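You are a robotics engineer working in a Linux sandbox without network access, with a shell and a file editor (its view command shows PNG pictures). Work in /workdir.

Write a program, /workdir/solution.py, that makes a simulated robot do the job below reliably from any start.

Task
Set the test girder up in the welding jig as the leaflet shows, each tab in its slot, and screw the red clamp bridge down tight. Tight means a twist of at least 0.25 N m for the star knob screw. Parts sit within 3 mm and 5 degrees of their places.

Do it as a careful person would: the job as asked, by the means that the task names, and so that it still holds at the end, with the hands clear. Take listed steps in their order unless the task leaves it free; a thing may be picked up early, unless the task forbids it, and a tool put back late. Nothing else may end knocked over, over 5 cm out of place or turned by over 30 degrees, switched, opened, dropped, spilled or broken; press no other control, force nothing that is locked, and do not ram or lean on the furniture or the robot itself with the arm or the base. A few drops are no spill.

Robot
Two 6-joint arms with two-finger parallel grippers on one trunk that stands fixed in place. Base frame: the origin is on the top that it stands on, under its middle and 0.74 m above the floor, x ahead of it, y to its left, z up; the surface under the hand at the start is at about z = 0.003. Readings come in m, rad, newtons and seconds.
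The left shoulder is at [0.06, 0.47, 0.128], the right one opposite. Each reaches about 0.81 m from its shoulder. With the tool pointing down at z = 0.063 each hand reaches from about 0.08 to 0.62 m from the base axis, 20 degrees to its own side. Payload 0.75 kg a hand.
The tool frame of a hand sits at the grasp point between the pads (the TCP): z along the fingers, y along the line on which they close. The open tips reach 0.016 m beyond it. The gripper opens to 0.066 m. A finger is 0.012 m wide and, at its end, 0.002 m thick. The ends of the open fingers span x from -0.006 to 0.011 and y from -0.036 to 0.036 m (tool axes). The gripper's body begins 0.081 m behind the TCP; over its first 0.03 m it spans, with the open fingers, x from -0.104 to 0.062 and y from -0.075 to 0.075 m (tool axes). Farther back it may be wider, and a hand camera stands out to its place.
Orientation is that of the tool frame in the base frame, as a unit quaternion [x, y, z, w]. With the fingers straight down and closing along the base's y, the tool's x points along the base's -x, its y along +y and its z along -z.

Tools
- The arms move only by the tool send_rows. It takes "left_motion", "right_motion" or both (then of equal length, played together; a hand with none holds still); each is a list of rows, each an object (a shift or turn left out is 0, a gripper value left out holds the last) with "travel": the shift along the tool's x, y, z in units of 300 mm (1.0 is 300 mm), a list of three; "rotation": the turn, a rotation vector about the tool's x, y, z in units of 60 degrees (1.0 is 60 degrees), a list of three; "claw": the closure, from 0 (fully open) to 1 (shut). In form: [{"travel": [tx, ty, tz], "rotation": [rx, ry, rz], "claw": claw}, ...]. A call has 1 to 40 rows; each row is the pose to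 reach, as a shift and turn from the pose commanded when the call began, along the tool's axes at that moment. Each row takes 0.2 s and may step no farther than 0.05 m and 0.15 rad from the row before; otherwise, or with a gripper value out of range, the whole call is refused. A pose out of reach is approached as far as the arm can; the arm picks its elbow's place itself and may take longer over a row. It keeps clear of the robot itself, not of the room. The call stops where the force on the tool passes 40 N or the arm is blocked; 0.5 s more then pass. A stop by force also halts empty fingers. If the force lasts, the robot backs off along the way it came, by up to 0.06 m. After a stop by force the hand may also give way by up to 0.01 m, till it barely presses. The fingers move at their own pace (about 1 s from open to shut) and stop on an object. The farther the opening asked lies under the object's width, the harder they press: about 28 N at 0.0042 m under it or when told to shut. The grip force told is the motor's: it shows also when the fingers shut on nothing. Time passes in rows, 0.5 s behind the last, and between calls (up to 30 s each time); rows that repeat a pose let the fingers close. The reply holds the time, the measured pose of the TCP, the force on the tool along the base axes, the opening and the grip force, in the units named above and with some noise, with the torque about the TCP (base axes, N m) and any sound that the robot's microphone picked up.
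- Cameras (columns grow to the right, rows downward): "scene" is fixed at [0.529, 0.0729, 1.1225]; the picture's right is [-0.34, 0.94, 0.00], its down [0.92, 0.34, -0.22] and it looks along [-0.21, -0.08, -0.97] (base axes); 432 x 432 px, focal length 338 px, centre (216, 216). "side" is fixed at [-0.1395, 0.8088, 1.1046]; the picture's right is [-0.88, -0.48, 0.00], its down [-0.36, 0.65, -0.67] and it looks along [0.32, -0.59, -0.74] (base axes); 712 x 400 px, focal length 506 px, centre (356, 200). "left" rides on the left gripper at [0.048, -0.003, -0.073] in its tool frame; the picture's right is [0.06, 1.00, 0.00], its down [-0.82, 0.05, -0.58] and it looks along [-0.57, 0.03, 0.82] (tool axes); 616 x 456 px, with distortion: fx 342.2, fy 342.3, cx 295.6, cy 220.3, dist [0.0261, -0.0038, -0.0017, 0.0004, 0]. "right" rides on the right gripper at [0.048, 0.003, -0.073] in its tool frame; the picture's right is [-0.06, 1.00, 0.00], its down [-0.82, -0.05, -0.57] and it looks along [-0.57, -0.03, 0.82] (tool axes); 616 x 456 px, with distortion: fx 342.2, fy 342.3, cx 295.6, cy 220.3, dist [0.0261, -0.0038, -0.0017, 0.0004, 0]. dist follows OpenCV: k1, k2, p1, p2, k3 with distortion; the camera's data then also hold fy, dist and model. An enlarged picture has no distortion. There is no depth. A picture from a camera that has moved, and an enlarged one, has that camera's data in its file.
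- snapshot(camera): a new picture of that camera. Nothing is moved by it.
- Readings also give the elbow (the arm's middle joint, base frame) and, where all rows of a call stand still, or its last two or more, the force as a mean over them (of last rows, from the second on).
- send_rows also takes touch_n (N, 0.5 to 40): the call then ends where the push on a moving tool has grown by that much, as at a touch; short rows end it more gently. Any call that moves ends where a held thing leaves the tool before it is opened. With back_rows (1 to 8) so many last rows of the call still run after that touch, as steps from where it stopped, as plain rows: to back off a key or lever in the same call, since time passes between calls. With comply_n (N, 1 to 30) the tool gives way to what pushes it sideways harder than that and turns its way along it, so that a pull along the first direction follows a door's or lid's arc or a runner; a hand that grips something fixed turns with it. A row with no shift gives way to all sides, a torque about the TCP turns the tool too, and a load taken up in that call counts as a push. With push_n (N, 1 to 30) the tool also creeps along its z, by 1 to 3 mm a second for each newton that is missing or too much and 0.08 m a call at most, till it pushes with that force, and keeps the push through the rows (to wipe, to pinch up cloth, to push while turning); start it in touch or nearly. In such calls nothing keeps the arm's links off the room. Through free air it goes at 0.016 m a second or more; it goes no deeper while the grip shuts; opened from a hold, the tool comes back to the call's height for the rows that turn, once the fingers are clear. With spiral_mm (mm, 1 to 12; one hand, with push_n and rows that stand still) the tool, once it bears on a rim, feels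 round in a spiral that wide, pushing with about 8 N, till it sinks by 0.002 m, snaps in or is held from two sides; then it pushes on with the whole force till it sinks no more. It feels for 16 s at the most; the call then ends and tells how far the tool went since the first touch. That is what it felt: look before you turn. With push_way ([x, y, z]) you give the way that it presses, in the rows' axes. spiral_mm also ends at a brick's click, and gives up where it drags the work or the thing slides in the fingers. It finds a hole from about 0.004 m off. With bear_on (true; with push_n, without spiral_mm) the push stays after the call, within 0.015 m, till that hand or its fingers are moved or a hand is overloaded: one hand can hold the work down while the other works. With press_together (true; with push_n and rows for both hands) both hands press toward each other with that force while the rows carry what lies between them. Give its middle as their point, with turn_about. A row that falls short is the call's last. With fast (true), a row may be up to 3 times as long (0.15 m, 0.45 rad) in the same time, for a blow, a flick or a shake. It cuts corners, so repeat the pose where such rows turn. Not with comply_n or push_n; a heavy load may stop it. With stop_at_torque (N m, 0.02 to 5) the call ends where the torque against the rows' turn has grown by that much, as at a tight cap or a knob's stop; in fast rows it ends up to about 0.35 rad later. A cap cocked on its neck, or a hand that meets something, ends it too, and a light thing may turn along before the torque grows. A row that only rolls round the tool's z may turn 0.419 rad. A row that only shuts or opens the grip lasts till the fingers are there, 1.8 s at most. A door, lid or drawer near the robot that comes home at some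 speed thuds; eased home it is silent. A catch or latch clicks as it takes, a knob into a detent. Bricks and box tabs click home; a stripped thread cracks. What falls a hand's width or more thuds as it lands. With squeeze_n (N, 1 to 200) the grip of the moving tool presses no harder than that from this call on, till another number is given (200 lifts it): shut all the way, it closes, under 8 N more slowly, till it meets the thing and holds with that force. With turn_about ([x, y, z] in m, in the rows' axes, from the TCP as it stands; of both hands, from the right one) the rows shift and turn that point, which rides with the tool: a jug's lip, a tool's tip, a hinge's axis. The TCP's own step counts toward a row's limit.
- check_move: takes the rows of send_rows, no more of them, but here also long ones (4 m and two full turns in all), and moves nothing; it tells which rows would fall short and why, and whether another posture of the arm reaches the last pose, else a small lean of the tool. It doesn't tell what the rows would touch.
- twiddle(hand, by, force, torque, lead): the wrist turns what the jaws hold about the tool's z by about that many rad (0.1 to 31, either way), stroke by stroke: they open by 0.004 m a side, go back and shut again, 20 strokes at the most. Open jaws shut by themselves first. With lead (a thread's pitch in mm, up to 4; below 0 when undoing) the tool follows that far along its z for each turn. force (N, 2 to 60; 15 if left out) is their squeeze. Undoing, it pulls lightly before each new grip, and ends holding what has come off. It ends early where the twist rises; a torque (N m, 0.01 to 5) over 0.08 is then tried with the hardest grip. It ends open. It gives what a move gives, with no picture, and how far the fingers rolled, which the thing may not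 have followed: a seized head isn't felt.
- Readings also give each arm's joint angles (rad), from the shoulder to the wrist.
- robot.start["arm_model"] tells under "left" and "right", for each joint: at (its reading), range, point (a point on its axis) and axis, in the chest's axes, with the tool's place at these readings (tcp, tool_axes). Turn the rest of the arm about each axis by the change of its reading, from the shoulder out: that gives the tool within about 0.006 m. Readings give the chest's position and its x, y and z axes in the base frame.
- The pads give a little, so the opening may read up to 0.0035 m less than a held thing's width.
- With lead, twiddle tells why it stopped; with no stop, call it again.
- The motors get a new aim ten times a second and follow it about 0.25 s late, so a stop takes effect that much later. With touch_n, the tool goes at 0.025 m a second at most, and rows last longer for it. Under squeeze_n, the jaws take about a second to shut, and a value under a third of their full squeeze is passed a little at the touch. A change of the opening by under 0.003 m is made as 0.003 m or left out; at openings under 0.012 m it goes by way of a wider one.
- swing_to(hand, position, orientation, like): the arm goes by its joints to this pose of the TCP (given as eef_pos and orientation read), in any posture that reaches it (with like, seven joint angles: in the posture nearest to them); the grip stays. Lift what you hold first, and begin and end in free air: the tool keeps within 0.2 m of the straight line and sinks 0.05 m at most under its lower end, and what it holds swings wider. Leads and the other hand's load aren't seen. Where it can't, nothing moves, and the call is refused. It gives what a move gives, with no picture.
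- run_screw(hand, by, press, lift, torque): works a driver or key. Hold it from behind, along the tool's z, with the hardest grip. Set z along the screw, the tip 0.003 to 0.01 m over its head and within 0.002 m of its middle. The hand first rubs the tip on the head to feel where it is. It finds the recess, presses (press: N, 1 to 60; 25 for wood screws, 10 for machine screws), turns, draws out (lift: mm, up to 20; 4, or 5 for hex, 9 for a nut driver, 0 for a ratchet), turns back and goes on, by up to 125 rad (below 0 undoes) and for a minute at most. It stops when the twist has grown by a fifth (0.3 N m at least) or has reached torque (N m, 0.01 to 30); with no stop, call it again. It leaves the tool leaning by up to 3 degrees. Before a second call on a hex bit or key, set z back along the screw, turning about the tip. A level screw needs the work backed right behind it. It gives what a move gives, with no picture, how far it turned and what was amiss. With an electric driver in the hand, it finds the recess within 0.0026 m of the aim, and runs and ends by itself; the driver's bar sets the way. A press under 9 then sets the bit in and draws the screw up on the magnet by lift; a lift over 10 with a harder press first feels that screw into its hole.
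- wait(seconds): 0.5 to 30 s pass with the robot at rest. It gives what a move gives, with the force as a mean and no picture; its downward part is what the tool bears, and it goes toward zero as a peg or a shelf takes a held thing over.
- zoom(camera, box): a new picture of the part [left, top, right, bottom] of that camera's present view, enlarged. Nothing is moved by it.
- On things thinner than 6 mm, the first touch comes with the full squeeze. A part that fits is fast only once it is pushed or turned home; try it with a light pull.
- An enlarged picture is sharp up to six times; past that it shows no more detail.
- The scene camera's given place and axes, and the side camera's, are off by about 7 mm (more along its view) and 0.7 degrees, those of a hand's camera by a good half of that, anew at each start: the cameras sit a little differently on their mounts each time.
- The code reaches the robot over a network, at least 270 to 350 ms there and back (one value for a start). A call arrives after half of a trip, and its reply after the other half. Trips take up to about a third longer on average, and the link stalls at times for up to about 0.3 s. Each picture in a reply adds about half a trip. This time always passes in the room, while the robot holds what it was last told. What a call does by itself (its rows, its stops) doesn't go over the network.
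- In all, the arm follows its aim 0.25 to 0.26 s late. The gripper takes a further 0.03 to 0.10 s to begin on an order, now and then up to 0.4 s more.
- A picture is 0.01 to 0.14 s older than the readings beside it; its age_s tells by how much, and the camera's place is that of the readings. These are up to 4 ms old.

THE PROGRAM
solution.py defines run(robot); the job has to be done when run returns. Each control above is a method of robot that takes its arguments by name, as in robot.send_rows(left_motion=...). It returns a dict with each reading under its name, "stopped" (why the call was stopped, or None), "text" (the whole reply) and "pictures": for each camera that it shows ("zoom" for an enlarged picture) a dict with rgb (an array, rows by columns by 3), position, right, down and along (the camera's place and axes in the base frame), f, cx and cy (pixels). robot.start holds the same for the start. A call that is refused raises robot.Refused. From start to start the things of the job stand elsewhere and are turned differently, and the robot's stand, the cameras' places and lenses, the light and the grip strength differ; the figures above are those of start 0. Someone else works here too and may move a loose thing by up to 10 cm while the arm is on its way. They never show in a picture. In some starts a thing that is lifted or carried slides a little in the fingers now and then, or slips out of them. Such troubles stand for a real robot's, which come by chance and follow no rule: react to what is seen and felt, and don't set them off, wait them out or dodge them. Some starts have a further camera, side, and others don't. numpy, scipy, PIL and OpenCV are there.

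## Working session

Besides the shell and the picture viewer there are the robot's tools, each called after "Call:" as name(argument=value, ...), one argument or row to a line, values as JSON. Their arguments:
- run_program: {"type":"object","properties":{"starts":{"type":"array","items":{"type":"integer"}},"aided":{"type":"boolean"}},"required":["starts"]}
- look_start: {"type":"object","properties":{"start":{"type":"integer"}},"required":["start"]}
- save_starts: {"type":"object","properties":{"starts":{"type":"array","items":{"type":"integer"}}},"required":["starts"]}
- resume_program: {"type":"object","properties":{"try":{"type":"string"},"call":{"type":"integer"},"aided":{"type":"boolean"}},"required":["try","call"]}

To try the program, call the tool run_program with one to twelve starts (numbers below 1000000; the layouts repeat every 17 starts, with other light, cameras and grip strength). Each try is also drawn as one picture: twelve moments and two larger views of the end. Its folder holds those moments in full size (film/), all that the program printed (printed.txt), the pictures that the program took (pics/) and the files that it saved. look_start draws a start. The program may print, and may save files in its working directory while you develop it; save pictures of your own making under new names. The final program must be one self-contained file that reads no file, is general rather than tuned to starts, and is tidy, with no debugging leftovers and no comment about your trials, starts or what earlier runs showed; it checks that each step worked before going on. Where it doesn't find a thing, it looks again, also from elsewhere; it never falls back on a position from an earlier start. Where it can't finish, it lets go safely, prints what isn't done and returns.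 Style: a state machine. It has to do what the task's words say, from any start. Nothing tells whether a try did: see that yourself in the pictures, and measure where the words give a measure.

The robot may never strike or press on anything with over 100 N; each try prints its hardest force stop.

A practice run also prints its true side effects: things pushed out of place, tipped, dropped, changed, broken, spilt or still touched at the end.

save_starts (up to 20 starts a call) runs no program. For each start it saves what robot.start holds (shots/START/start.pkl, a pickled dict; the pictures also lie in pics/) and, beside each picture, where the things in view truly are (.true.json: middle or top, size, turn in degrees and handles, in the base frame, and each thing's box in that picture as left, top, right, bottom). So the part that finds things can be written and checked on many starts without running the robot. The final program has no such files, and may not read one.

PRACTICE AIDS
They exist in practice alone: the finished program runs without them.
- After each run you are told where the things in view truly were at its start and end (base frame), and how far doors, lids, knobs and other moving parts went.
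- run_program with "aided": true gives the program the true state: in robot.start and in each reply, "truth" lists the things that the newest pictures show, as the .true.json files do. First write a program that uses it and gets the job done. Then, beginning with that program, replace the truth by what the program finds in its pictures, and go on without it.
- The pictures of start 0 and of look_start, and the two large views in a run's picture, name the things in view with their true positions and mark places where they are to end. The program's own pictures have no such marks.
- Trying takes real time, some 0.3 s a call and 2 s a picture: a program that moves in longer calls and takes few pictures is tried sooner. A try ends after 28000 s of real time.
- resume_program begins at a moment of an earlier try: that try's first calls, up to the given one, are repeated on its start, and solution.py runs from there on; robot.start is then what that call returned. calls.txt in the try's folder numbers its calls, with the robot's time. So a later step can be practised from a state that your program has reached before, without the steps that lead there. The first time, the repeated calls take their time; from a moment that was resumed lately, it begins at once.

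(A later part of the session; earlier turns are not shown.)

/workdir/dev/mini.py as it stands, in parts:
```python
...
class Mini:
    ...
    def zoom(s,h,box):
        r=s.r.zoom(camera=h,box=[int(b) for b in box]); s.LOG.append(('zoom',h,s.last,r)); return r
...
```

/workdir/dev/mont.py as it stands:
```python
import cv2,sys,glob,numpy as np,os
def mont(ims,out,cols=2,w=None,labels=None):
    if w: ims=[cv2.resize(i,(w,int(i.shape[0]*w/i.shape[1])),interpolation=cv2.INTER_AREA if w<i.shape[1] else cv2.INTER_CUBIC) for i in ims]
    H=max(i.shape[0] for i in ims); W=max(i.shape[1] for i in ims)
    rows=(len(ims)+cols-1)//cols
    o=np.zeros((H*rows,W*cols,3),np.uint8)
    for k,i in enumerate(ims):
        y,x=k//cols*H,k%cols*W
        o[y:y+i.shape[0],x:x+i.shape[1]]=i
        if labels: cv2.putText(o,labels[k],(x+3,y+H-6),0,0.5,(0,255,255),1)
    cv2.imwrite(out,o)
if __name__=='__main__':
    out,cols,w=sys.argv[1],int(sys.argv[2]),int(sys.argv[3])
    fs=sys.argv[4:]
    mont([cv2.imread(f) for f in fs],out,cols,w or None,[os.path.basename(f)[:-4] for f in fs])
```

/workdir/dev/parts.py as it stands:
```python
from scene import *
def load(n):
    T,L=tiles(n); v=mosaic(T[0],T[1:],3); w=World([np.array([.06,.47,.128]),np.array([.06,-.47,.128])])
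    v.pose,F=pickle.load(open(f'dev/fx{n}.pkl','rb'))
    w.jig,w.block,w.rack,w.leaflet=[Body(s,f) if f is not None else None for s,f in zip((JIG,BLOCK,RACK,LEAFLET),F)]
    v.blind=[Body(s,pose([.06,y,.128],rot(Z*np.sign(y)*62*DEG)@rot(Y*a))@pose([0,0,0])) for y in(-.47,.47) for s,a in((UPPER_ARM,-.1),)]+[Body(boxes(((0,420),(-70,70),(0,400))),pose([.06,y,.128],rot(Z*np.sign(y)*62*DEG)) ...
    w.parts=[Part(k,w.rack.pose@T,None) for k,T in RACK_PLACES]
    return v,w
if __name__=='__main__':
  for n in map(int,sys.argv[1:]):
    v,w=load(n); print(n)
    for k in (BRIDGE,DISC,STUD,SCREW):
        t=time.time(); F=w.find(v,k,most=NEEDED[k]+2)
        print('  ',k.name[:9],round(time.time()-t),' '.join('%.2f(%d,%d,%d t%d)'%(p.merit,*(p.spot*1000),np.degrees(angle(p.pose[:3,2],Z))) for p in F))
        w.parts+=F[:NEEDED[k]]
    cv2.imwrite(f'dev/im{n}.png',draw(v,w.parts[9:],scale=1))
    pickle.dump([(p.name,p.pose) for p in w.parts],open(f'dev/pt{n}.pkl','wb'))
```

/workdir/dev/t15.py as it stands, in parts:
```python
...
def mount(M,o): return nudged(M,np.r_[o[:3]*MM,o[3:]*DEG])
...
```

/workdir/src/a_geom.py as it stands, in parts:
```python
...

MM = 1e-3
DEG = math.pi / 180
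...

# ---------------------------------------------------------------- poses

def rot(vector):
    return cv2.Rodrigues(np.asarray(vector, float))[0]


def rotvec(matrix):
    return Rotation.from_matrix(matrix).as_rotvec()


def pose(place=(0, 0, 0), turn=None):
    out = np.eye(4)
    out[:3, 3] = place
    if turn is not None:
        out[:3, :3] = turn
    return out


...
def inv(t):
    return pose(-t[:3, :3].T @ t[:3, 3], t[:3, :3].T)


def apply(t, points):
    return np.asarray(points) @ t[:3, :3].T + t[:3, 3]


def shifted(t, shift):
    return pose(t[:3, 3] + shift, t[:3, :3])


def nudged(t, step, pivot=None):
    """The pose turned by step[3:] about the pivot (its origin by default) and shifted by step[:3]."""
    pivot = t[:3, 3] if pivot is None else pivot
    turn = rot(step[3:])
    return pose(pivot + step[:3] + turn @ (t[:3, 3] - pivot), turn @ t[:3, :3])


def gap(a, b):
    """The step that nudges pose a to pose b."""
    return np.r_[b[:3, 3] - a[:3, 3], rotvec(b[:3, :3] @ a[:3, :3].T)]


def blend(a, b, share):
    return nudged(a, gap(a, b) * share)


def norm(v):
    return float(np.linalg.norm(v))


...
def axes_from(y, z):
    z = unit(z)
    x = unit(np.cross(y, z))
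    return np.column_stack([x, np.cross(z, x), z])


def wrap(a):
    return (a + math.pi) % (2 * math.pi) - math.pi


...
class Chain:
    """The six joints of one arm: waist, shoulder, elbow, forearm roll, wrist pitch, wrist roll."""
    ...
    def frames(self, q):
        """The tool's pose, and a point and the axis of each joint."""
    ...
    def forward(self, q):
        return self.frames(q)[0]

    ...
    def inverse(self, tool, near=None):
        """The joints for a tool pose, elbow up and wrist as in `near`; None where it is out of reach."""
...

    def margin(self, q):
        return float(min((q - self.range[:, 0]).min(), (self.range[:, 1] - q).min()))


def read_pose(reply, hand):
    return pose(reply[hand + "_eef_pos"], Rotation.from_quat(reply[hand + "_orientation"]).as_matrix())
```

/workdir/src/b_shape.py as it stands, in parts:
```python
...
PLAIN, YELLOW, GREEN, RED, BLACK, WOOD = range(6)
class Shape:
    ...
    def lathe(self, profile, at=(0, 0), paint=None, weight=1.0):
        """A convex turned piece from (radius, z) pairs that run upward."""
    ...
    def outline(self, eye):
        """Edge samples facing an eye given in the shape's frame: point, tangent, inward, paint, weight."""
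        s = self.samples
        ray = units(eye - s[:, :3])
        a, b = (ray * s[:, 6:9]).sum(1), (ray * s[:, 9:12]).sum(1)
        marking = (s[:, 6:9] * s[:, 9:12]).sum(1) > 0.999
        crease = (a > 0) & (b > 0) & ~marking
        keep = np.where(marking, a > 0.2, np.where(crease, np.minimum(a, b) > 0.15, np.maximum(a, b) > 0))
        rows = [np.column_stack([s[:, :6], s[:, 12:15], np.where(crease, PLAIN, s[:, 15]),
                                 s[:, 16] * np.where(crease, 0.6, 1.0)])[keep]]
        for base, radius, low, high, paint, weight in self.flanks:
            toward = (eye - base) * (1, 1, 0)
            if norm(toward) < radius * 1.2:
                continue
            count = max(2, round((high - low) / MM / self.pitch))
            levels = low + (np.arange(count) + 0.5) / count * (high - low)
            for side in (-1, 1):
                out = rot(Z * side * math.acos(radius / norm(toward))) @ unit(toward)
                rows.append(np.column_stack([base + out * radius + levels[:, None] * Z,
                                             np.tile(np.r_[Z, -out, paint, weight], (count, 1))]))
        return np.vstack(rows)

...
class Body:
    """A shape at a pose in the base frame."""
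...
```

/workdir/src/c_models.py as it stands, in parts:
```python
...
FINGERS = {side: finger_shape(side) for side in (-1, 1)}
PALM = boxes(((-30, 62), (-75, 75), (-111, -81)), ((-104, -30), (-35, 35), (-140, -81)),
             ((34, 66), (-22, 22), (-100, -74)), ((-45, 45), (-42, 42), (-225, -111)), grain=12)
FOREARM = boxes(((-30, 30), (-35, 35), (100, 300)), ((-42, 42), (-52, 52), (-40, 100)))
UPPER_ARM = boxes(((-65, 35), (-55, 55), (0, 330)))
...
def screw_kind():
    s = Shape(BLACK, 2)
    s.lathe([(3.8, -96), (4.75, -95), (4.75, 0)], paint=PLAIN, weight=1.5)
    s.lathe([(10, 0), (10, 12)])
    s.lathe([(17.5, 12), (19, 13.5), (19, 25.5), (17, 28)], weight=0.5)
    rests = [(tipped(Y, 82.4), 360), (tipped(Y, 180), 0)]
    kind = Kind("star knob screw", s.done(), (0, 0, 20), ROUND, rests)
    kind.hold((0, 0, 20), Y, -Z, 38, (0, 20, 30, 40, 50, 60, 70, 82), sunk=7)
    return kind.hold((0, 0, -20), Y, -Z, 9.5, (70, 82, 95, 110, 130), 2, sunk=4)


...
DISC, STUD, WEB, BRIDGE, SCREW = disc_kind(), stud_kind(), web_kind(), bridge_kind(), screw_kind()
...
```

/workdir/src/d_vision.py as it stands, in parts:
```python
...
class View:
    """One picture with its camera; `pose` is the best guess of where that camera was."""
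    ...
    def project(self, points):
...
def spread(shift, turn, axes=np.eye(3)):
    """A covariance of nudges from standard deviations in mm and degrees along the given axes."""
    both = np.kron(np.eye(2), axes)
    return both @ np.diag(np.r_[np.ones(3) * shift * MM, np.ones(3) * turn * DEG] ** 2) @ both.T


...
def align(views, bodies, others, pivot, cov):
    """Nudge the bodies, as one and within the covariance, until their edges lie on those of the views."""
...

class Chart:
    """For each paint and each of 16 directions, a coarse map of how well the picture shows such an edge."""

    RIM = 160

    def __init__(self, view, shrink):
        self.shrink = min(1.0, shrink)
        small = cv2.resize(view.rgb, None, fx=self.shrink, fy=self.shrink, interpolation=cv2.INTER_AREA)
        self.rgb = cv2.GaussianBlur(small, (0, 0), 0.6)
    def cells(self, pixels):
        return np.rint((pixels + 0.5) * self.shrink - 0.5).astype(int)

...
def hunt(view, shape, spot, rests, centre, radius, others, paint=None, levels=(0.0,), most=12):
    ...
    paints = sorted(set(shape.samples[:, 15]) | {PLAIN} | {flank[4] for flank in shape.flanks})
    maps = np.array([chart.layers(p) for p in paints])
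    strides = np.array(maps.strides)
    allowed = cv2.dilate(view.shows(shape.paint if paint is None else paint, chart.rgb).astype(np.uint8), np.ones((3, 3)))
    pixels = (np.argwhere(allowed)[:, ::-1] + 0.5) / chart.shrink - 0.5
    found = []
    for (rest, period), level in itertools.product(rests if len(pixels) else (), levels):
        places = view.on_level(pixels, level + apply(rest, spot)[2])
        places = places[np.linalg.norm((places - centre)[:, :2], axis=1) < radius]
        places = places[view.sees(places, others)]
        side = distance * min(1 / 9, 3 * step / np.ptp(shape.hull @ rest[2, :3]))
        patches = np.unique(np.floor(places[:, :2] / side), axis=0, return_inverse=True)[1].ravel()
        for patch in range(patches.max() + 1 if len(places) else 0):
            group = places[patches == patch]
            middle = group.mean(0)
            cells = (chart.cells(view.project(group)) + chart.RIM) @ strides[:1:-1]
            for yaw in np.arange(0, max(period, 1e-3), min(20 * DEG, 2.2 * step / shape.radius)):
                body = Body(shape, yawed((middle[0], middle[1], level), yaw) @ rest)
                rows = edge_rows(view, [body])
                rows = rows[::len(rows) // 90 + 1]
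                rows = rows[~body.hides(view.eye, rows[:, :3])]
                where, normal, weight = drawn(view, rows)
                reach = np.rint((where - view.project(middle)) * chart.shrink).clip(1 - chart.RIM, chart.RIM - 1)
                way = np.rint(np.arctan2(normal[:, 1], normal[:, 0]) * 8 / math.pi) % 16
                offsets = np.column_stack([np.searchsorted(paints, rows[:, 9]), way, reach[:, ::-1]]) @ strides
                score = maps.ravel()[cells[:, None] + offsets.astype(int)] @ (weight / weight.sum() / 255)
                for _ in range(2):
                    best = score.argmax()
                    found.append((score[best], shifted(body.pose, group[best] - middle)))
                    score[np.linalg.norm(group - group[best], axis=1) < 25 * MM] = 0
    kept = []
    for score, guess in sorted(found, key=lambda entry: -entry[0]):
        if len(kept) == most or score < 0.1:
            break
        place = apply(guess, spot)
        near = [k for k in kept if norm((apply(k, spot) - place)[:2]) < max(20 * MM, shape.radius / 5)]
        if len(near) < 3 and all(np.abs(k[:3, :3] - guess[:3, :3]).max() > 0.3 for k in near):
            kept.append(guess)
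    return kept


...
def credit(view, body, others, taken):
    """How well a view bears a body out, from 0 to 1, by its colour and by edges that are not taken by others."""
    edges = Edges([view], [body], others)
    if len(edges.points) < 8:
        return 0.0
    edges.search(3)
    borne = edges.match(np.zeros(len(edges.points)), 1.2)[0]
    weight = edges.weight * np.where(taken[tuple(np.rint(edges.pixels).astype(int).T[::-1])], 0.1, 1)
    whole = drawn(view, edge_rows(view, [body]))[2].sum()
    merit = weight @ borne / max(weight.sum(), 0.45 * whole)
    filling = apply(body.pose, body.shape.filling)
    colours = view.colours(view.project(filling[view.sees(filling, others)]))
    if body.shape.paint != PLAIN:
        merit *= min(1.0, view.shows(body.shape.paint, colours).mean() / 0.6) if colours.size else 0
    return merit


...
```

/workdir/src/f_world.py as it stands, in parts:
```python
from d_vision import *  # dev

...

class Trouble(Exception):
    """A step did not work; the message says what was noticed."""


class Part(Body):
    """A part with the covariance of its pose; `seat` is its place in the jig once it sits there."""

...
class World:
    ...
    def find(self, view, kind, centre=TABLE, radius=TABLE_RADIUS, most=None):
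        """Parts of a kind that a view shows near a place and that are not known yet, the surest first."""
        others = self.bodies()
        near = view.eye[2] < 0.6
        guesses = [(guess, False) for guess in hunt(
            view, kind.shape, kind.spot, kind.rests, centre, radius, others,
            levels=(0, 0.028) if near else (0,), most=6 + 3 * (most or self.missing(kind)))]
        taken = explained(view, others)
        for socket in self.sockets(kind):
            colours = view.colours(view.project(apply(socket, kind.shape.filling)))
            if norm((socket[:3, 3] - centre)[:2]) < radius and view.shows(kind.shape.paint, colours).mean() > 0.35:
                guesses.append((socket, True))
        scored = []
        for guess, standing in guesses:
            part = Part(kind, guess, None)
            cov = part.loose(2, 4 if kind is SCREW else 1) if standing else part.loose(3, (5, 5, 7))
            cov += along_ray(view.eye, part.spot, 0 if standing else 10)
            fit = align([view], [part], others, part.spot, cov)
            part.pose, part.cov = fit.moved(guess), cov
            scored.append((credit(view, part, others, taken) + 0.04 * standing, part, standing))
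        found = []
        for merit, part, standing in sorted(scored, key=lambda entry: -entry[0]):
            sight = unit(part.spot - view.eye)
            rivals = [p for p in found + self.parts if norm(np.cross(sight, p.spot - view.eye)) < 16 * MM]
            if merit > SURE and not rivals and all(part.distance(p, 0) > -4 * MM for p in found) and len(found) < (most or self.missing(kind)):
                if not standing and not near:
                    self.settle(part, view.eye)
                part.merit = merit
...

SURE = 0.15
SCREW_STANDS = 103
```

View /workdir/dev/a.png

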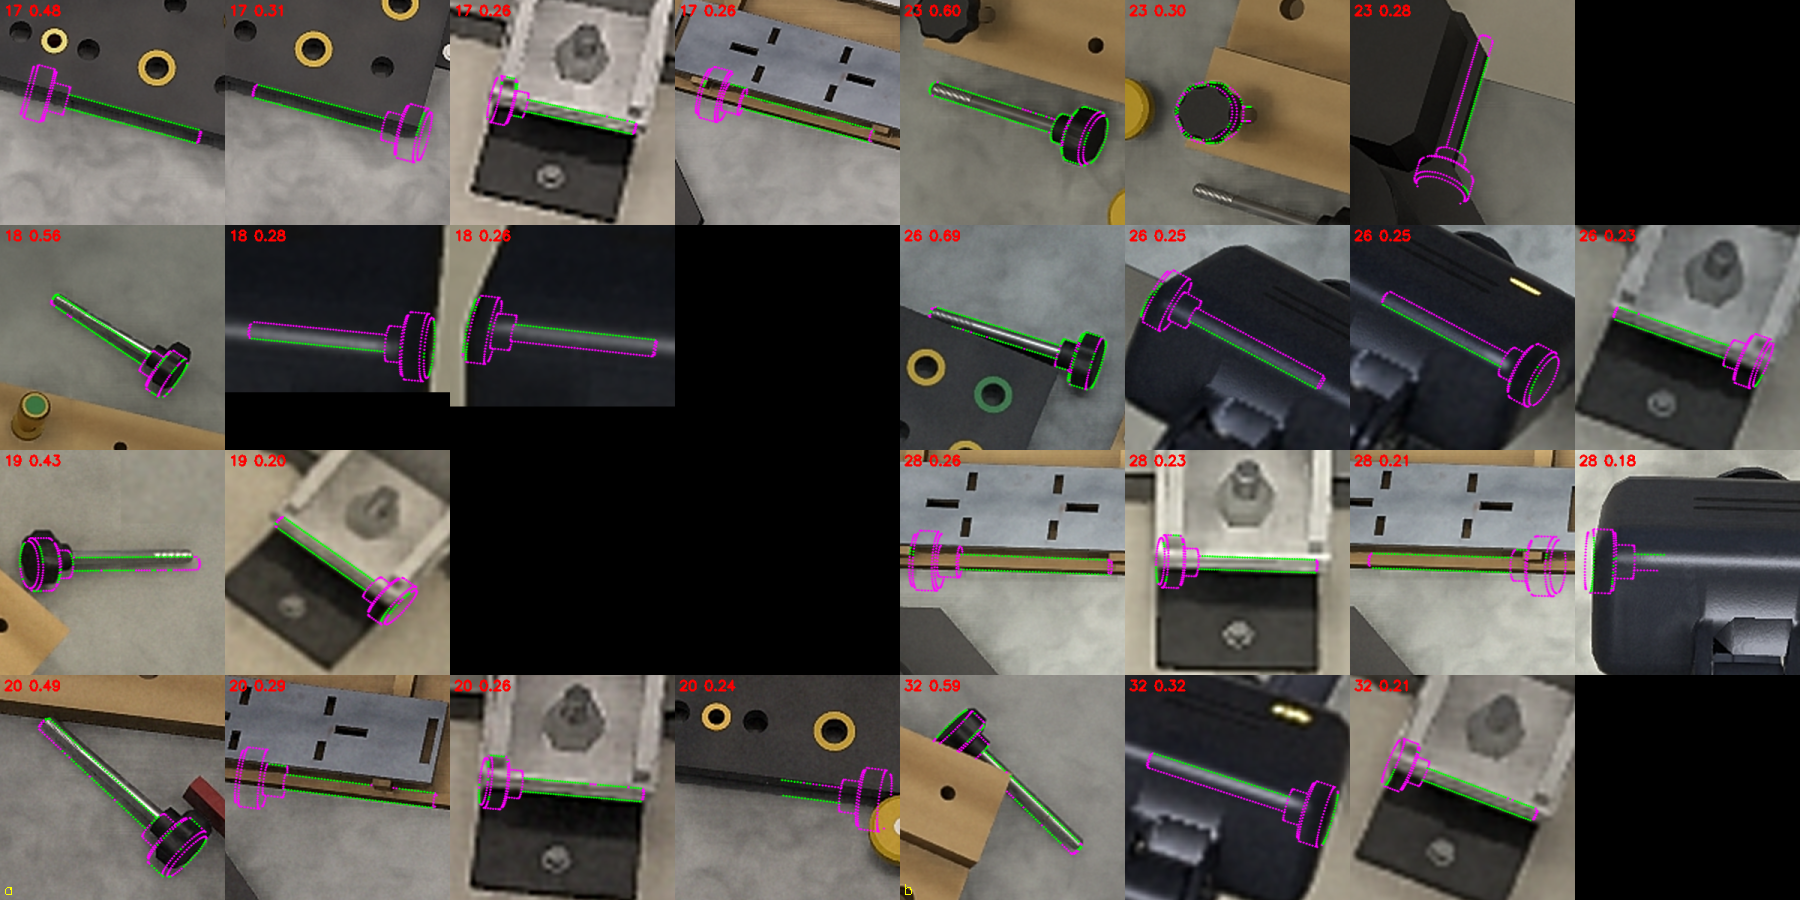

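```bash
cd /workdir; python - <<'E'
s=open('src/b_shape.py').read()
s=s.replace("s[:, 16] * np.where(crease, 0.6, 1.0)","s[:, 16] * np.where(crease, 0.05 if self.paint == BLACK else 0.6, 1.0)")
open('src/b_shape.py','w').write(s)
s=open('src/c_models.py').read()
s=s.replace("(4.75, 0)], paint=PLAIN, weight=1.5)","(4.75, 0)], paint=PLAIN, weight=0.8)").replace("s.lathe([(17.5, 12), (19, 13.5), (19, 25.5), (17, 28)], weight=0.5)","s.lathe([(18, 12), (19.5, 13.5), (19.5, 25.5), (17.5, 28)], weight=1.2)")
open('src/c_models.py','w').write(s)
s=open('src/d_vision.py').read()
s=s.replace('''class Chart:''','''def overall(borne, weight, paint):
    """The mean support of edge samples, which is high only where both plain and painted ones are borne out."""
    groups = np.column_stack([paint == PLAIN, paint != PLAIN]) * weight[:, None]
    sums = groups.sum(0) + 1e-9
    return np.exp(np.log(borne @ (groups / sums) + 0.01) @ (sums / sums.sum()))


class Chart:''')
s=s.replace("score = maps.ravel()[cells[:, None] + offsets.astype(int)] @ (weight / weight.sum() / 255)","score = overall(maps.ravel()[cells[:, None] + offsets.astype(int)], weight, rows[:, 9]) / 255")
s=s.replace("merit = weight @ borne / max(weight.sum(), 0.45 * whole)","merit = overall(borne, weight, edges.paint) * min(1.0, weight.sum() / (0.45 * whole))")
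s=s.replace("places = places[np.linalg.norm((places - centre)[:, :2], axis=1) < radius]","places = places[(np.linalg.norm((places - centre)[:, :2], axis=1) < radius) & (np.abs(places[:, 0] - 0.33) < 0.45)]")
s=s.replace("if len(kept) == most or score < 0.1:","if len(kept) == most or score < 0.05:")
open('src/d_vision.py','w').write(s)
s=open('src/f_world.py').read()
s=s.replace("scored.append((credit(view, part, others, taken) + 0.04 * standing, part, standing))","""usual = standing or guess[2, 2] * kind.rests[0][0][2, 2] > 0.9
            scored.append((credit(view, part, others, taken) * (1 + 0.1 * usual - 0.02 * fit.strain), part, standing))""")
s=s.replace("most=6 + 3 * (most","most=9 + 3 * (most")
open('src/f_world.py','w').write(s)
s=open('dev/parts.py').read()
s=s.replace("for k in (BRIDGE,DISC,STUD,SCREW)","for k in (BRIDGE,STUD,DISC,SCREW)")
open('dev/parts.py','w').write(s)
E
(python dev/parts.py 17 18 19 20 21 22 23 24 > dev/o1.txt 2>&1 &  python dev/parts.py 25 26 27 28 29 30 31 32 > dev/o2.txt 2>&1; wait); cat dev/o1.txt dev/o2.txt | sed -E 's/\(-?[0-9]+,-?[0-9]+,/(/g' | paste - - - - - | sed 's/  */ /g'
```

```text
17	 clamp bri 3 0.80(78 t0) 0.32(29 t178)	 brass stu 2 0.65(80 t0) 0.21(54 t3) 0.20(54 t3)	 stop disc 3 0.86(27 t0) 0.84(27 t0) 0.83(27 t0) 0.83(27 t6) 0.82(27 t0) 0.78(27 t0)	 star knob 6 0.54(20 t83) 0.34(22 t80) 0.30(20 t83) 0.29(20 t84)
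18	 clamp bri 2 0.67(78 t0)	 brass stu 3 0.62(80 t0) 0.23(54 t7) 0.21(54 t4)	 stop disc 4 0.84(27 t4) 0.82(27 t3) 0.80(27 t5) 0.77(27 t0) 0.77(27 t5) 0.72(27 t2)	 star knob 6 0.57(20 t82) 0.31(25 t79) 0.30(20 t82) 0.30(20 t83)
19	 clamp bri 3 0.82(80 t8)	 brass stu 2 0.62(80 t0) 0.19(54 t3) 0.18(10 t176)	 stop disc 3 0.75(27 t4) 0.74(27 t0) 0.74(27 t7) 0.74(27 t0) 0.71(27 t0) 0.70(27 t9)	 star knob 7 0.54(25 t79) 0.45(19 t88) 0.30(20 t82) 0.25(44 t81)
20	 clamp bri 3 0.73(13 t89)	 brass stu 2 0.65(79 t0) 0.20(54 t3) 0.20(54 t4)	 stop disc 4 0.84(27 t0) 0.83(27 t0) 0.82(27 t0) 0.80(27 t0) 0.80(27 t7) 0.80(27 t11)	 star knob 6 0.56(23 t80) 0.51(20 t82) 0.34(36 t74) 0.26(19 t86)
21	 clamp bri 3 0.75(79 t0)	 brass stu 3 0.60(79 t0) 0.23(30 t94) 0.22(54 t5)	 stop disc 4 0.77(27 t0) 0.75(27 t0) 0.68(27 t0) 0.64(27 t1) 0.49(21 t90)	 star knob 6 0.52(20 t82) 0.52(25 t79) 0.19(41 t85)
22	 clamp bri 3 0.76(78 t0)	 brass stu 3 0.65(79 t0) 0.21(54 t5) 0.21(54 t1)	 stop disc 4 0.78(27 t0) 0.77(27 t6) 0.76(27 t7) 0.74(27 t0) 0.70(27 t0) 0.67(27 t1)	 star knob 4 0.65(23 t80) 0.57(20 t84) 0.28(21 t81) 0.26(20 t83)
23	 clamp bri 2 0.82(78 t0)	 brass stu 2 0.46(80 t0) 0.20(54 t6) 0.19(10 t174)	 stop disc 4 0.76(27 t6) 0.73(27 t0) 0.73(27 t0) 0.71(7 t177) 0.70(27 t7) 0.70(8 t173)	 star knob 4 0.59(19 t85) 0.45(122 t1) 0.25(20 t83) 0.23(20 t81)
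24	 clamp bri 3 0.79(78 t0) 0.27(8 t177)	 brass stu 2 0.64(79 t0) 0.20(11 t171) 0.20(54 t2)	 stop disc 3 0.79(27 t0) 0.79(27 t0) 0.75(27 t1) 0.75(27 t0) 0.74(27 t0) 0.71(27 t8)	 star knob 3 0.60(23 t80) 0.53(19 t86) 0.22(20 t84) 0.21(44 t84)
25	 clamp bri 2 0.81(79 t0) 0.29(33 t177) 0.23(14 t88)	 brass stu 2 0.64(79 t0) 0.21(54 t4) 0.19(54 t1)	 stop disc 3 0.87(27 t6) 0.81(27 t0) 0.80(33 t0) 0.79(27 t0) 0.78(27 t0) 0.65(21 t52)	 star knob 4 0.64(23 t80) 0.56(19 t86) 0.17(46 t84)
26	 clamp bri 3 0.79(80 t5)	 brass stu 2 0.65(80 t0) 0.21(54 t3) 0.19(54 t3)	 stop disc 3 0.82(27 t6) 0.78(27 t0) 0.78(27 t5) 0.78(27 t5) 0.77(27 t5) 0.72(27 t8)	 star knob 5 0.68(20 t82) 0.61(22 t81) 0.27(20 t84) 0.25(20 t82)
27	 clamp bri 2 0.80(78 t0) 0.23(7 t177)	 brass stu 3 0.60(79 t0) 0.24(10 t179) 0.19(10 t177)	 stop disc 3 0.80(27 t0) 0.78(27 t0) 0.77(27 t0) 0.76(27 t0) 0.63(21 t53) 0.31(22 t50)	 star knob 6 0.63(20 t84) 0.61(23 t80) 0.30(20 t82) 0.21(20 t82)
28	 clamp bri 2 0.74(88 t12) 0.28(80 t9)	 brass stu 4 0.65(80 t0) 0.22(12 t91) 0.21(54 t10)	 stop disc 3 0.86(27 t0) 0.85(27 t0) 0.84(27 t0) 0.81(27 t0) 0.81(27 t0) 0.64(21 t89)	 star knob 6 0.56(26 t79) 0.53(19 t87) 0.36(31 t76) 0.34(31 t76)
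29	 clamp bri 3 0.73(78 t0) 0.24(38 t72)	 brass stu 2 0.67(79 t0) 0.19(54 t3) 0.19(54 t3)	 stop disc 4 0.82(27 t0) 0.81(27 t1) 0.81(27 t0) 0.80(27 t7) 0.80(27 t0) 0.80(27 t0)	 star knob 5 0.62(20 t82) 0.51(20 t82) 0.20(46 t84) 0.19(20 t83)
30	 clamp bri 3 0.79(78 t0) 0.27(10 t176)	 brass stu 3 0.60(79 t0) 0.18(10 t177) 0.17(10 t176)	 stop disc 3 0.78(27 t0) 0.78(27 t0) 0.76(27 t0) 0.73(27 t10) 0.72(27 t1) 0.71(27 t0)	 star knob 3 0.60(19 t86) 0.50(22 t81) 0.26(44 t84) 0.25(20 t83)
31	 clamp bri 3 0.77(87 t10)	 brass stu 3 0.61(80 t0) 0.23(10 t176) 0.22(54 t7)	 stop disc 4 0.81(27 t0) 0.80(27 t0) 0.78(27 t0) 0.75(27 t0) 0.74(27 t0) 0.70(27 t0)	 star knob 6 0.63(19 t85) 0.56(19 t86) 0.34(30 t77) 0.20(20 t82)
32	 clamp bri 2 0.77(80 t6)	 brass stu 2 0.65(80 t0) 0.21(54 t4) 0.20(54 t5)	 stop disc 3 0.83(27 t4) 0.79(27 t0) 0.76(27 t1) 0.73(27 t0) 0.69(27 t0) 0.15(21 t86)	 star knob 6 0.65(20 t84) 0.59(20 t83) 0.34(36 t74) 0.31(28 t77)
```

```bash
cd /workdir; python - <<'E'
s=open('src/a_geom.py').read()
s=s.replace('''def rot(vector):
    return cv2.Rodrigues(np.asarray(vector, float))[0]
''','''def rot(vector):
    return cv2.Rodrigues(np.array(vector, float))[0]
''')
s=s.replace('''    def margin(self, q):
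        return float(min((q - self.range[:, 0]).min(), (self.range[:, 1] - q).min()))


def read_pose''','''
def read_pose''')
s=s.replace('''

def read_pose''','''

def read_pose''')
s=s.replace('''MM = 1e-3''','''MM = 1e-3''')
s=s.replace('''# ---------------------------------------------------------------- poses
''','''class Trouble(Exception):
    """A step did not work; the message says what was noticed."""


# ---------------------------------------------------------------- poses
''')
open('src/a_geom.py','w').write(s)
s=open('src/f_world.py').read()
s=s.replace('''class Trouble(Exception):
    """A step did not work; the message says what was noticed."""


''','')
s=s.replace("from d_vision import *  # dev","from e_arm import *  # dev").replace("SURE = 0.15","SURE = 0.4")
open('src/f_world.py','w').write(s)
E
cat > src/e_arm.py <<'E'
from d_vision import *  # dev

# ---------------------------------------------------------------- one arm

OPEN = 66 * MM
PINCH = np.array([4, 0, 12]) * MM
WAIST_INWARD, WAIST_OUTWARD = 1.345, 1.13
# Standard deviations of what is unknown: joint offsets, sag, the base's shift and tilt, the camera's mount.
FAULTS = np.r_[np.array([3, 3, 3, 3, 3, 6, 0.2, 0.2, 0.4, 0.4]) * DEG, np.array([20, 20, 4]) * MM, 0.6 * DEG,
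               0.6 * DEG, np.full(3, 3 * MM), np.full(3, 0.4 * DEG)]
# How far the command leads a joint that comes to rest going down, and going up.
FRICTION = np.array([(-2, -34, -8, -4, -6, -4), (2, 7, 8, 4, 6, 4)]) * 1e-3


class Arm:
    """Moves one arm, and learns where its camera and fingers truly are for given joint readings."""

    def __init__(self, robot, hand):
        self.robot, self.hand = robot, hand
        self.chain = Chain(robot.start["arm_model"][hand], np.array(robot.start["chest position"]))
        self.side = np.sign(self.chain.shoulder[1])
        self.limits = self.chain.range.copy()
        self.limits[0] = sorted((-self.side * WAIST_INWARD, self.side * WAIST_OUTWARD))
        self.limits[4, 0] = 0.12
        self.limits[2, 0] = self.chain.crook + 0.15
        self.read(robot.start)
        self.command, self.lead, self.heading = self.q, FRICTION.copy(), np.ones(6, int)
        self.lens = View(robot.start["pictures"][hand])
        self.mount = inv(read_pose(robot.start, hand)) @ self.lens.given
        self.eye, self.eye_cov = self.mount, spread(3, 0.3)
        self.sightings, self.load, self.hold = [], None, None
        self.believe(np.zeros(len(FAULTS)), np.diag(FAULTS ** 2))

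    def read(self, reply):
        self.q = self.chain.inverse(read_pose(reply, self.hand), self.chain.joints(reply[self.hand + "_joint angles"]))
        if self.q is None:
            self.q = self.chain.joints(reply[self.hand + "_joint angles"])
        self.width = reply[self.hand + "_gripper_width"]

    # -- the learnt model

    def believe(self, faults, cov):
        self.faults, self.cov = faults, cov
        self.base = nudged(np.eye(4), np.r_[faults[10:15], 0], self.chain.shoulder)
        self.bracket = nudged(self.mount, faults[15:])

    def weights(self, q):
        """The rough torque of gravity on the four middle joints."""
        tool, points, axes = self.chain.frames(q)
        masses = ((8, (points[1] + points[2]) / 2, 2), (7, (points[2] + points[3]) / 2, 3),
                  (9, points[3] + tool[:3, 2] * 0.09, 5))
        torque = np.zeros(6)
        for weight, centre, count in masses:
            arm = centre - points[:count]
            torque[:count] += weight * (arm[:, 0] * axes[:count, 1] - arm[:, 1] * axes[:count, 0])
        return torque[1:5]

    def offsets(self, q):
        return self.faults[:6] + np.r_[0, self.faults[6:10] * self.weights(q), 0]

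    def camera(self, q):
        return self.base @ self.chain.forward(q + self.offsets(q)) @ self.bracket

    def tool(self, q=None):
        return self.camera(self.q if q is None else q) @ inv(self.eye)

    def slopes(self, q):
        """How the camera's pose changes with each of the faults."""
        flange, points, axes = self.chain.frames(q + self.offsets(q))
        flange, points, axes = self.base @ flange, apply(self.base, points), axes @ self.base[:3, :3].T
        eye = apply(flange, self.bracket[:3, 3])
        joints = np.vstack([np.cross(axes, eye - points).T, axes.T])
        tilts = np.vstack([np.cross([X, Y], eye - self.chain.shoulder).T, np.eye(3)[:, :2]])
        return np.hstack([joints, joints[:, 1:5] * self.weights(q), np.eye(6)[:, :3], tilts,
                          np.kron(np.eye(2), flange[:3, :3])])

    def doubt(self, q):
        """The covariance of the camera's pose."""
        slopes = self.slopes(q)
        return slopes @ self.cov @ slopes.T + (spread(1.5, 0.4) if self.load else spread(0.6, 0.15))

    def learn(self, view, cov):
        """Take in a view whose pose has been found from the jig."""
        self.sightings.append((view.q, view.pose, np.linalg.inv(cov + spread(0.25, 0.06))))
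        for _ in range(3 if len(self.sightings) < 6 else 1):
            firmness, pull = np.diag(FAULTS ** -2), -self.faults / FAULTS ** 2
            for q, seen, weight in self.sightings:
                slopes, miss = self.slopes(q), gap(self.camera(q), seen)
                weight = weight / max(1.0, miss @ weight @ miss / 40) if len(self.sightings) > 5 else weight
                firmness = firmness + slopes.T @ weight @ slopes
                pull = pull + slopes.T @ weight @ miss
            cov = np.linalg.inv(firmness)
            self.believe(self.faults + cov @ pull, cov)

    def learn_fingers(self, view):
        """Find from their outline where the fingers lie before the camera."""
        view.blind = []
        tool = view.pose @ inv(self.eye)
        turn = np.kron(np.eye(2), tool[:3, :3])
        fit = align([view], self.fingers(tool, self.width), [], view.eye, turn @ self.eye_cov @ turn.T)
        if fit.support > 0.4:
            self.eye = inv(fit.moved(tool)) @ view.pose
            self.eye_cov = turn.T @ fit.cov @ turn + spread(0.2, 0.03)
        return fit.support > 0.4

    def solve(self, tool, margin=0.06, exact=True):
        """The joint readings that bring the true tool to a pose, or None."""
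        q = self.chain.inverse(inv(self.base) @ tool @ self.eye @ inv(self.bracket))
        if q is None:
            return None
        q = q - (self.offsets(q - self.faults[:6]) if exact else self.faults[:6])
        q[5] = wrap(q[5])
        return q if self.margin(q) >= margin else None

    def margin(self, q):
        return float(min((q - self.limits[:, 0]).min(), (self.limits[:, 1] - q).min()))

    def joints_for(self, tool):
        q = self.solve(tool, 0.0)
        if q is None:
            raise Trouble(f"a pose is out of the {self.hand} arm's reach")
        return q

    # -- its bodies

    @staticmethod
    def fingers(tool, width):
        return [Body(shape, tool @ pose(Y * side * width / 2)) for side, shape in FINGERS.items()]

    def links(self, q):
        """The tool's pose, and the palm, the forearm and the upper arm."""
        flange, points, axes = self.chain.frames(q + self.faults[:6])
        tool = self.base @ flange @ self.bracket @ inv(self.eye)
        limbs = [Body(shape, self.base @ pose(points[i], axes_from(axes[1], points[i + 1] - points[i])))
                 for shape, i in ((FOREARM, 2), (UPPER_ARM, 1))]
        return tool, [Body(PALM, tool)] + limbs

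    def bodies(self, q=None, width=None):
        tool, links = self.links(self.q if q is None else q)
        carried = [Body(self.load.shape, tool @ self.hold)] if self.load else []
        return self.fingers(tool, self.width if width is None else width) + carried + links

    # -- its camera

    def look(self, target=None, size=0.1):
        """A view of the hand's camera; with a target, enlarged to about that size round it."""
        self.lens.pose = self.camera(self.q)
        frame = np.array([self.lens.width, self.lens.height])
        share = 1 if target is None else max(0.2, size * self.lens.focal[1] / norm(target - self.lens.eye) / frame[1])
        if share > 0.85:
            picture = self.robot.snapshot(camera=self.hand)["pictures"][self.hand]
        else:
            corner = np.clip(self.lens.project(target) - frame * share / 2, 0, frame * (1 - share))
            box = [int(v) for v in np.r_[corner, corner + frame * share]]
            picture = self.robot.zoom(camera=self.hand, box=box)["pictures"]["zoom"]
        view = View(picture)
        q = self.chain.inverse(view.given @ inv(self.mount), self.q)
        view.q = self.q if q is None else q
        view.pose = self.camera(view.q)
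        view.blind = self.fingers(view.pose @ inv(self.eye), self.width)
        return view

    # -- its moves

    def send(self, commands, claw=None, **options):
        """Play rows that lead through commanded joint angles; returns why they were cut short, if they were."""
        reply = None
        for first in range(0, len(commands), 40):
            back = inv(self.chain.forward(self.command))
            steps = [back @ self.chain.forward(q) for q in commands[first:first + 40]]
            rows = [{"travel": (step[:3, 3] / 0.3).tolist(), "rotation": (rotvec(step[:3, :3]) / (60 * DEG)).tolist(),
                     **({} if claw is None else {"claw": claw})} for step in steps]
            reply = self.robot.send_rows(**{self.hand + "_motion": rows}, **options)
            self.command = commands[first + len(rows) - 1]
            self.read(reply)
            cut = reply["stopped"] or ("out of reach" in reply["text"] and "out of reach")
            if cut or "push_n" in options:
                self.rebase()
                return cut or None
        return None

    def rebase(self):
        """Take up the command again after the robot has changed it by itself."""
        self.command = self.q + self.lead.mean(0)

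    def follow(self, waypoints, stride=0.04):
        """Go through joint waypoints, with each command ahead of its joint by that joint's friction."""
        start, before, commands = self.q, self.heading.copy(), [self.command]
        here, turned = self.q, self.q
        for q in waypoints:
            heading = np.where(np.abs(q - here) > 7e-4, q > here, self.heading).astype(int)
            turned = np.where(heading != self.heading, here, turned)
            self.heading = heading
            lead = self.lead[heading, range(6)]
            for share in (0.15, 1):
                commands += self.between(commands[-1], here + (q - here) * share + lead, stride)
            here = q
        cut = self.send(commands[1:] + commands[-1:])
        if cut:
            raise Trouble(f"the {self.hand} arm stopped: {cut}")
        moved = (self.q - turned) * (2 * self.heading - 1) > 1e-3
        surprise = (self.command - self.q - self.lead[self.heading, range(6)]) * np.where(moved, 1, 0.7)
        self.lead[self.heading, range(6)] += surprise
        self.lead[1 - self.heading, range(6)] += surprise * np.where(self.heading == before, 1, 0.5)
        band = np.clip(self.lead[1] - self.lead[0], 0.3 * np.ptp(FRICTION, axis=0), 2 * np.ptp(FRICTION, axis=0))
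        self.lead[1 - self.heading, range(6)] = self.lead[self.heading, range(6)] + band * (1 - 2 * self.heading)

    def between(self, a, b, stride):
        count = 1
        while True:
            steps = [a + (b - a) * k / count for k in range(count + 1)]
            poses = [self.chain.forward(q) for q in steps]
            worst = max(max(norm(g[:3]) / stride, norm(g[3:]) / 0.13) for g in map(gap, poses, poses[1:]))
            if worst <= 1:
                return steps[1:]
            count = max(count + 1, int(count * worst))

    def line(self, *tools):
        """Joint waypoints along straight lines from where the tool is through the given poses."""
        out, here = [], self.tool()
        for tool in tools:
            step = gap(here, tool)
            count = int(max(norm(step[:3]) / 0.03, norm(step[3:]) / 0.15)) + 1
            out += [self.joints_for(blend(here, tool, k / count)) for k in range(1, count + 1)]
            here = tool
        if np.abs(np.diff([self.q] + out, axis=0)).max() > 1.2:
            raise Trouble(f"the {self.hand} wrist would have to turn over")
        return out

    def miss(self, tool, point=PINCH):
        """How far a point that rides with the tool is from where that pose would have it."""
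        return apply(self.tool(), point) - apply(tool, point)

    def poise(self, tool, way, point=PINCH, within=0.5 * MM, back=8 * MM):
        """Come to a pose exactly, with every joint last moving as it will on the way ahead."""
        q = self.joints_for(tool)
        behind = self.joints_for(shifted(tool, -way * back)) - q
        behind = np.sign(behind + 1e-4) * np.maximum(np.abs(behind), 3e-3)
        for _ in range(4):
            self.follow([q + behind, q], 0.008)
            miss = self.miss(tool, point)
            if norm(np.cross(miss, way)) < within and abs(miss @ way) < 3 * within:
                break

    def spread_fingers(self, width):
        self.send([self.command], claw=float(np.clip(1 - width / OPEN, 0, 1)))
E
cat > dev/t28.py <<'E'
from util import *
from e_arm import *
class R: pass
r=R(); r.start=pickle.load(open('shots/3/start.pkl','rb'))
a=Arm(r,'right'); rng=np.random.default_rng(0); f=rng.normal(size=21)*FAULTS; a.believe(f,a.cov); q=a.q
J=a.slopes(q); C=a.camera(q); N=[]
for i in range(21):
    g=f.copy(); g[i]+=1e-6; a.believe(g,a.cov); N.append(gap(C,a.camera(q))/1e-6)
a.believe(f,a.cov); print(np.abs(np.array(N).T-J).max(0)); print(a.solve(a.tool(q))-q)
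print(r.start['right_eef_pos'],r.start['right_orientation'],{k:v for k,v in r.start['pictures']['right'].items() if k!='rgb'})
import time; t=time.time()
T=a.tool(q)
for i in range(200): a.solve(T)
print((time.time()-t)/200); t=time.time()
for i in range(200): a.solve(T,exact=False)
print((time.time()-t)/200); t=time.time()
for i in range(200): a.bodies(q)
print((time.time()-t)/200)
E
python dev/t28.py
```

```text
[0.   0.   0.   0.   0.   0.   0.   0.   0.   0.   0.   0.   0.   0.01 0.01 0.   0.   0.   0.   0.   0.  ]
[ 0. -0.  0.  0. -0. -0.]
[0.3962, -0.4696, 0.2045] [-0.002, 1.0, -0.001, -0.005] {'position': array([ 0.35, -0.47,  0.28]), 'right': array([ 0.06,  1.  , -0.  ]), 'down': array([ 0.82, -0.04,  0.57]), 'along': array([ 0.56, -0.03, -0.82]), 'f': 342.2, 'cx': 295.6, 'cy': 220.3, 'fy': 342.3, 'dist': array([ 0.03, -0.  , -0.  ,  0.  ,  0.  ]), 'model': 'radial', 'age_s': 0.034}
0.0001159679889678955
3.842353820800781e-05
0.00015893220901489258
```

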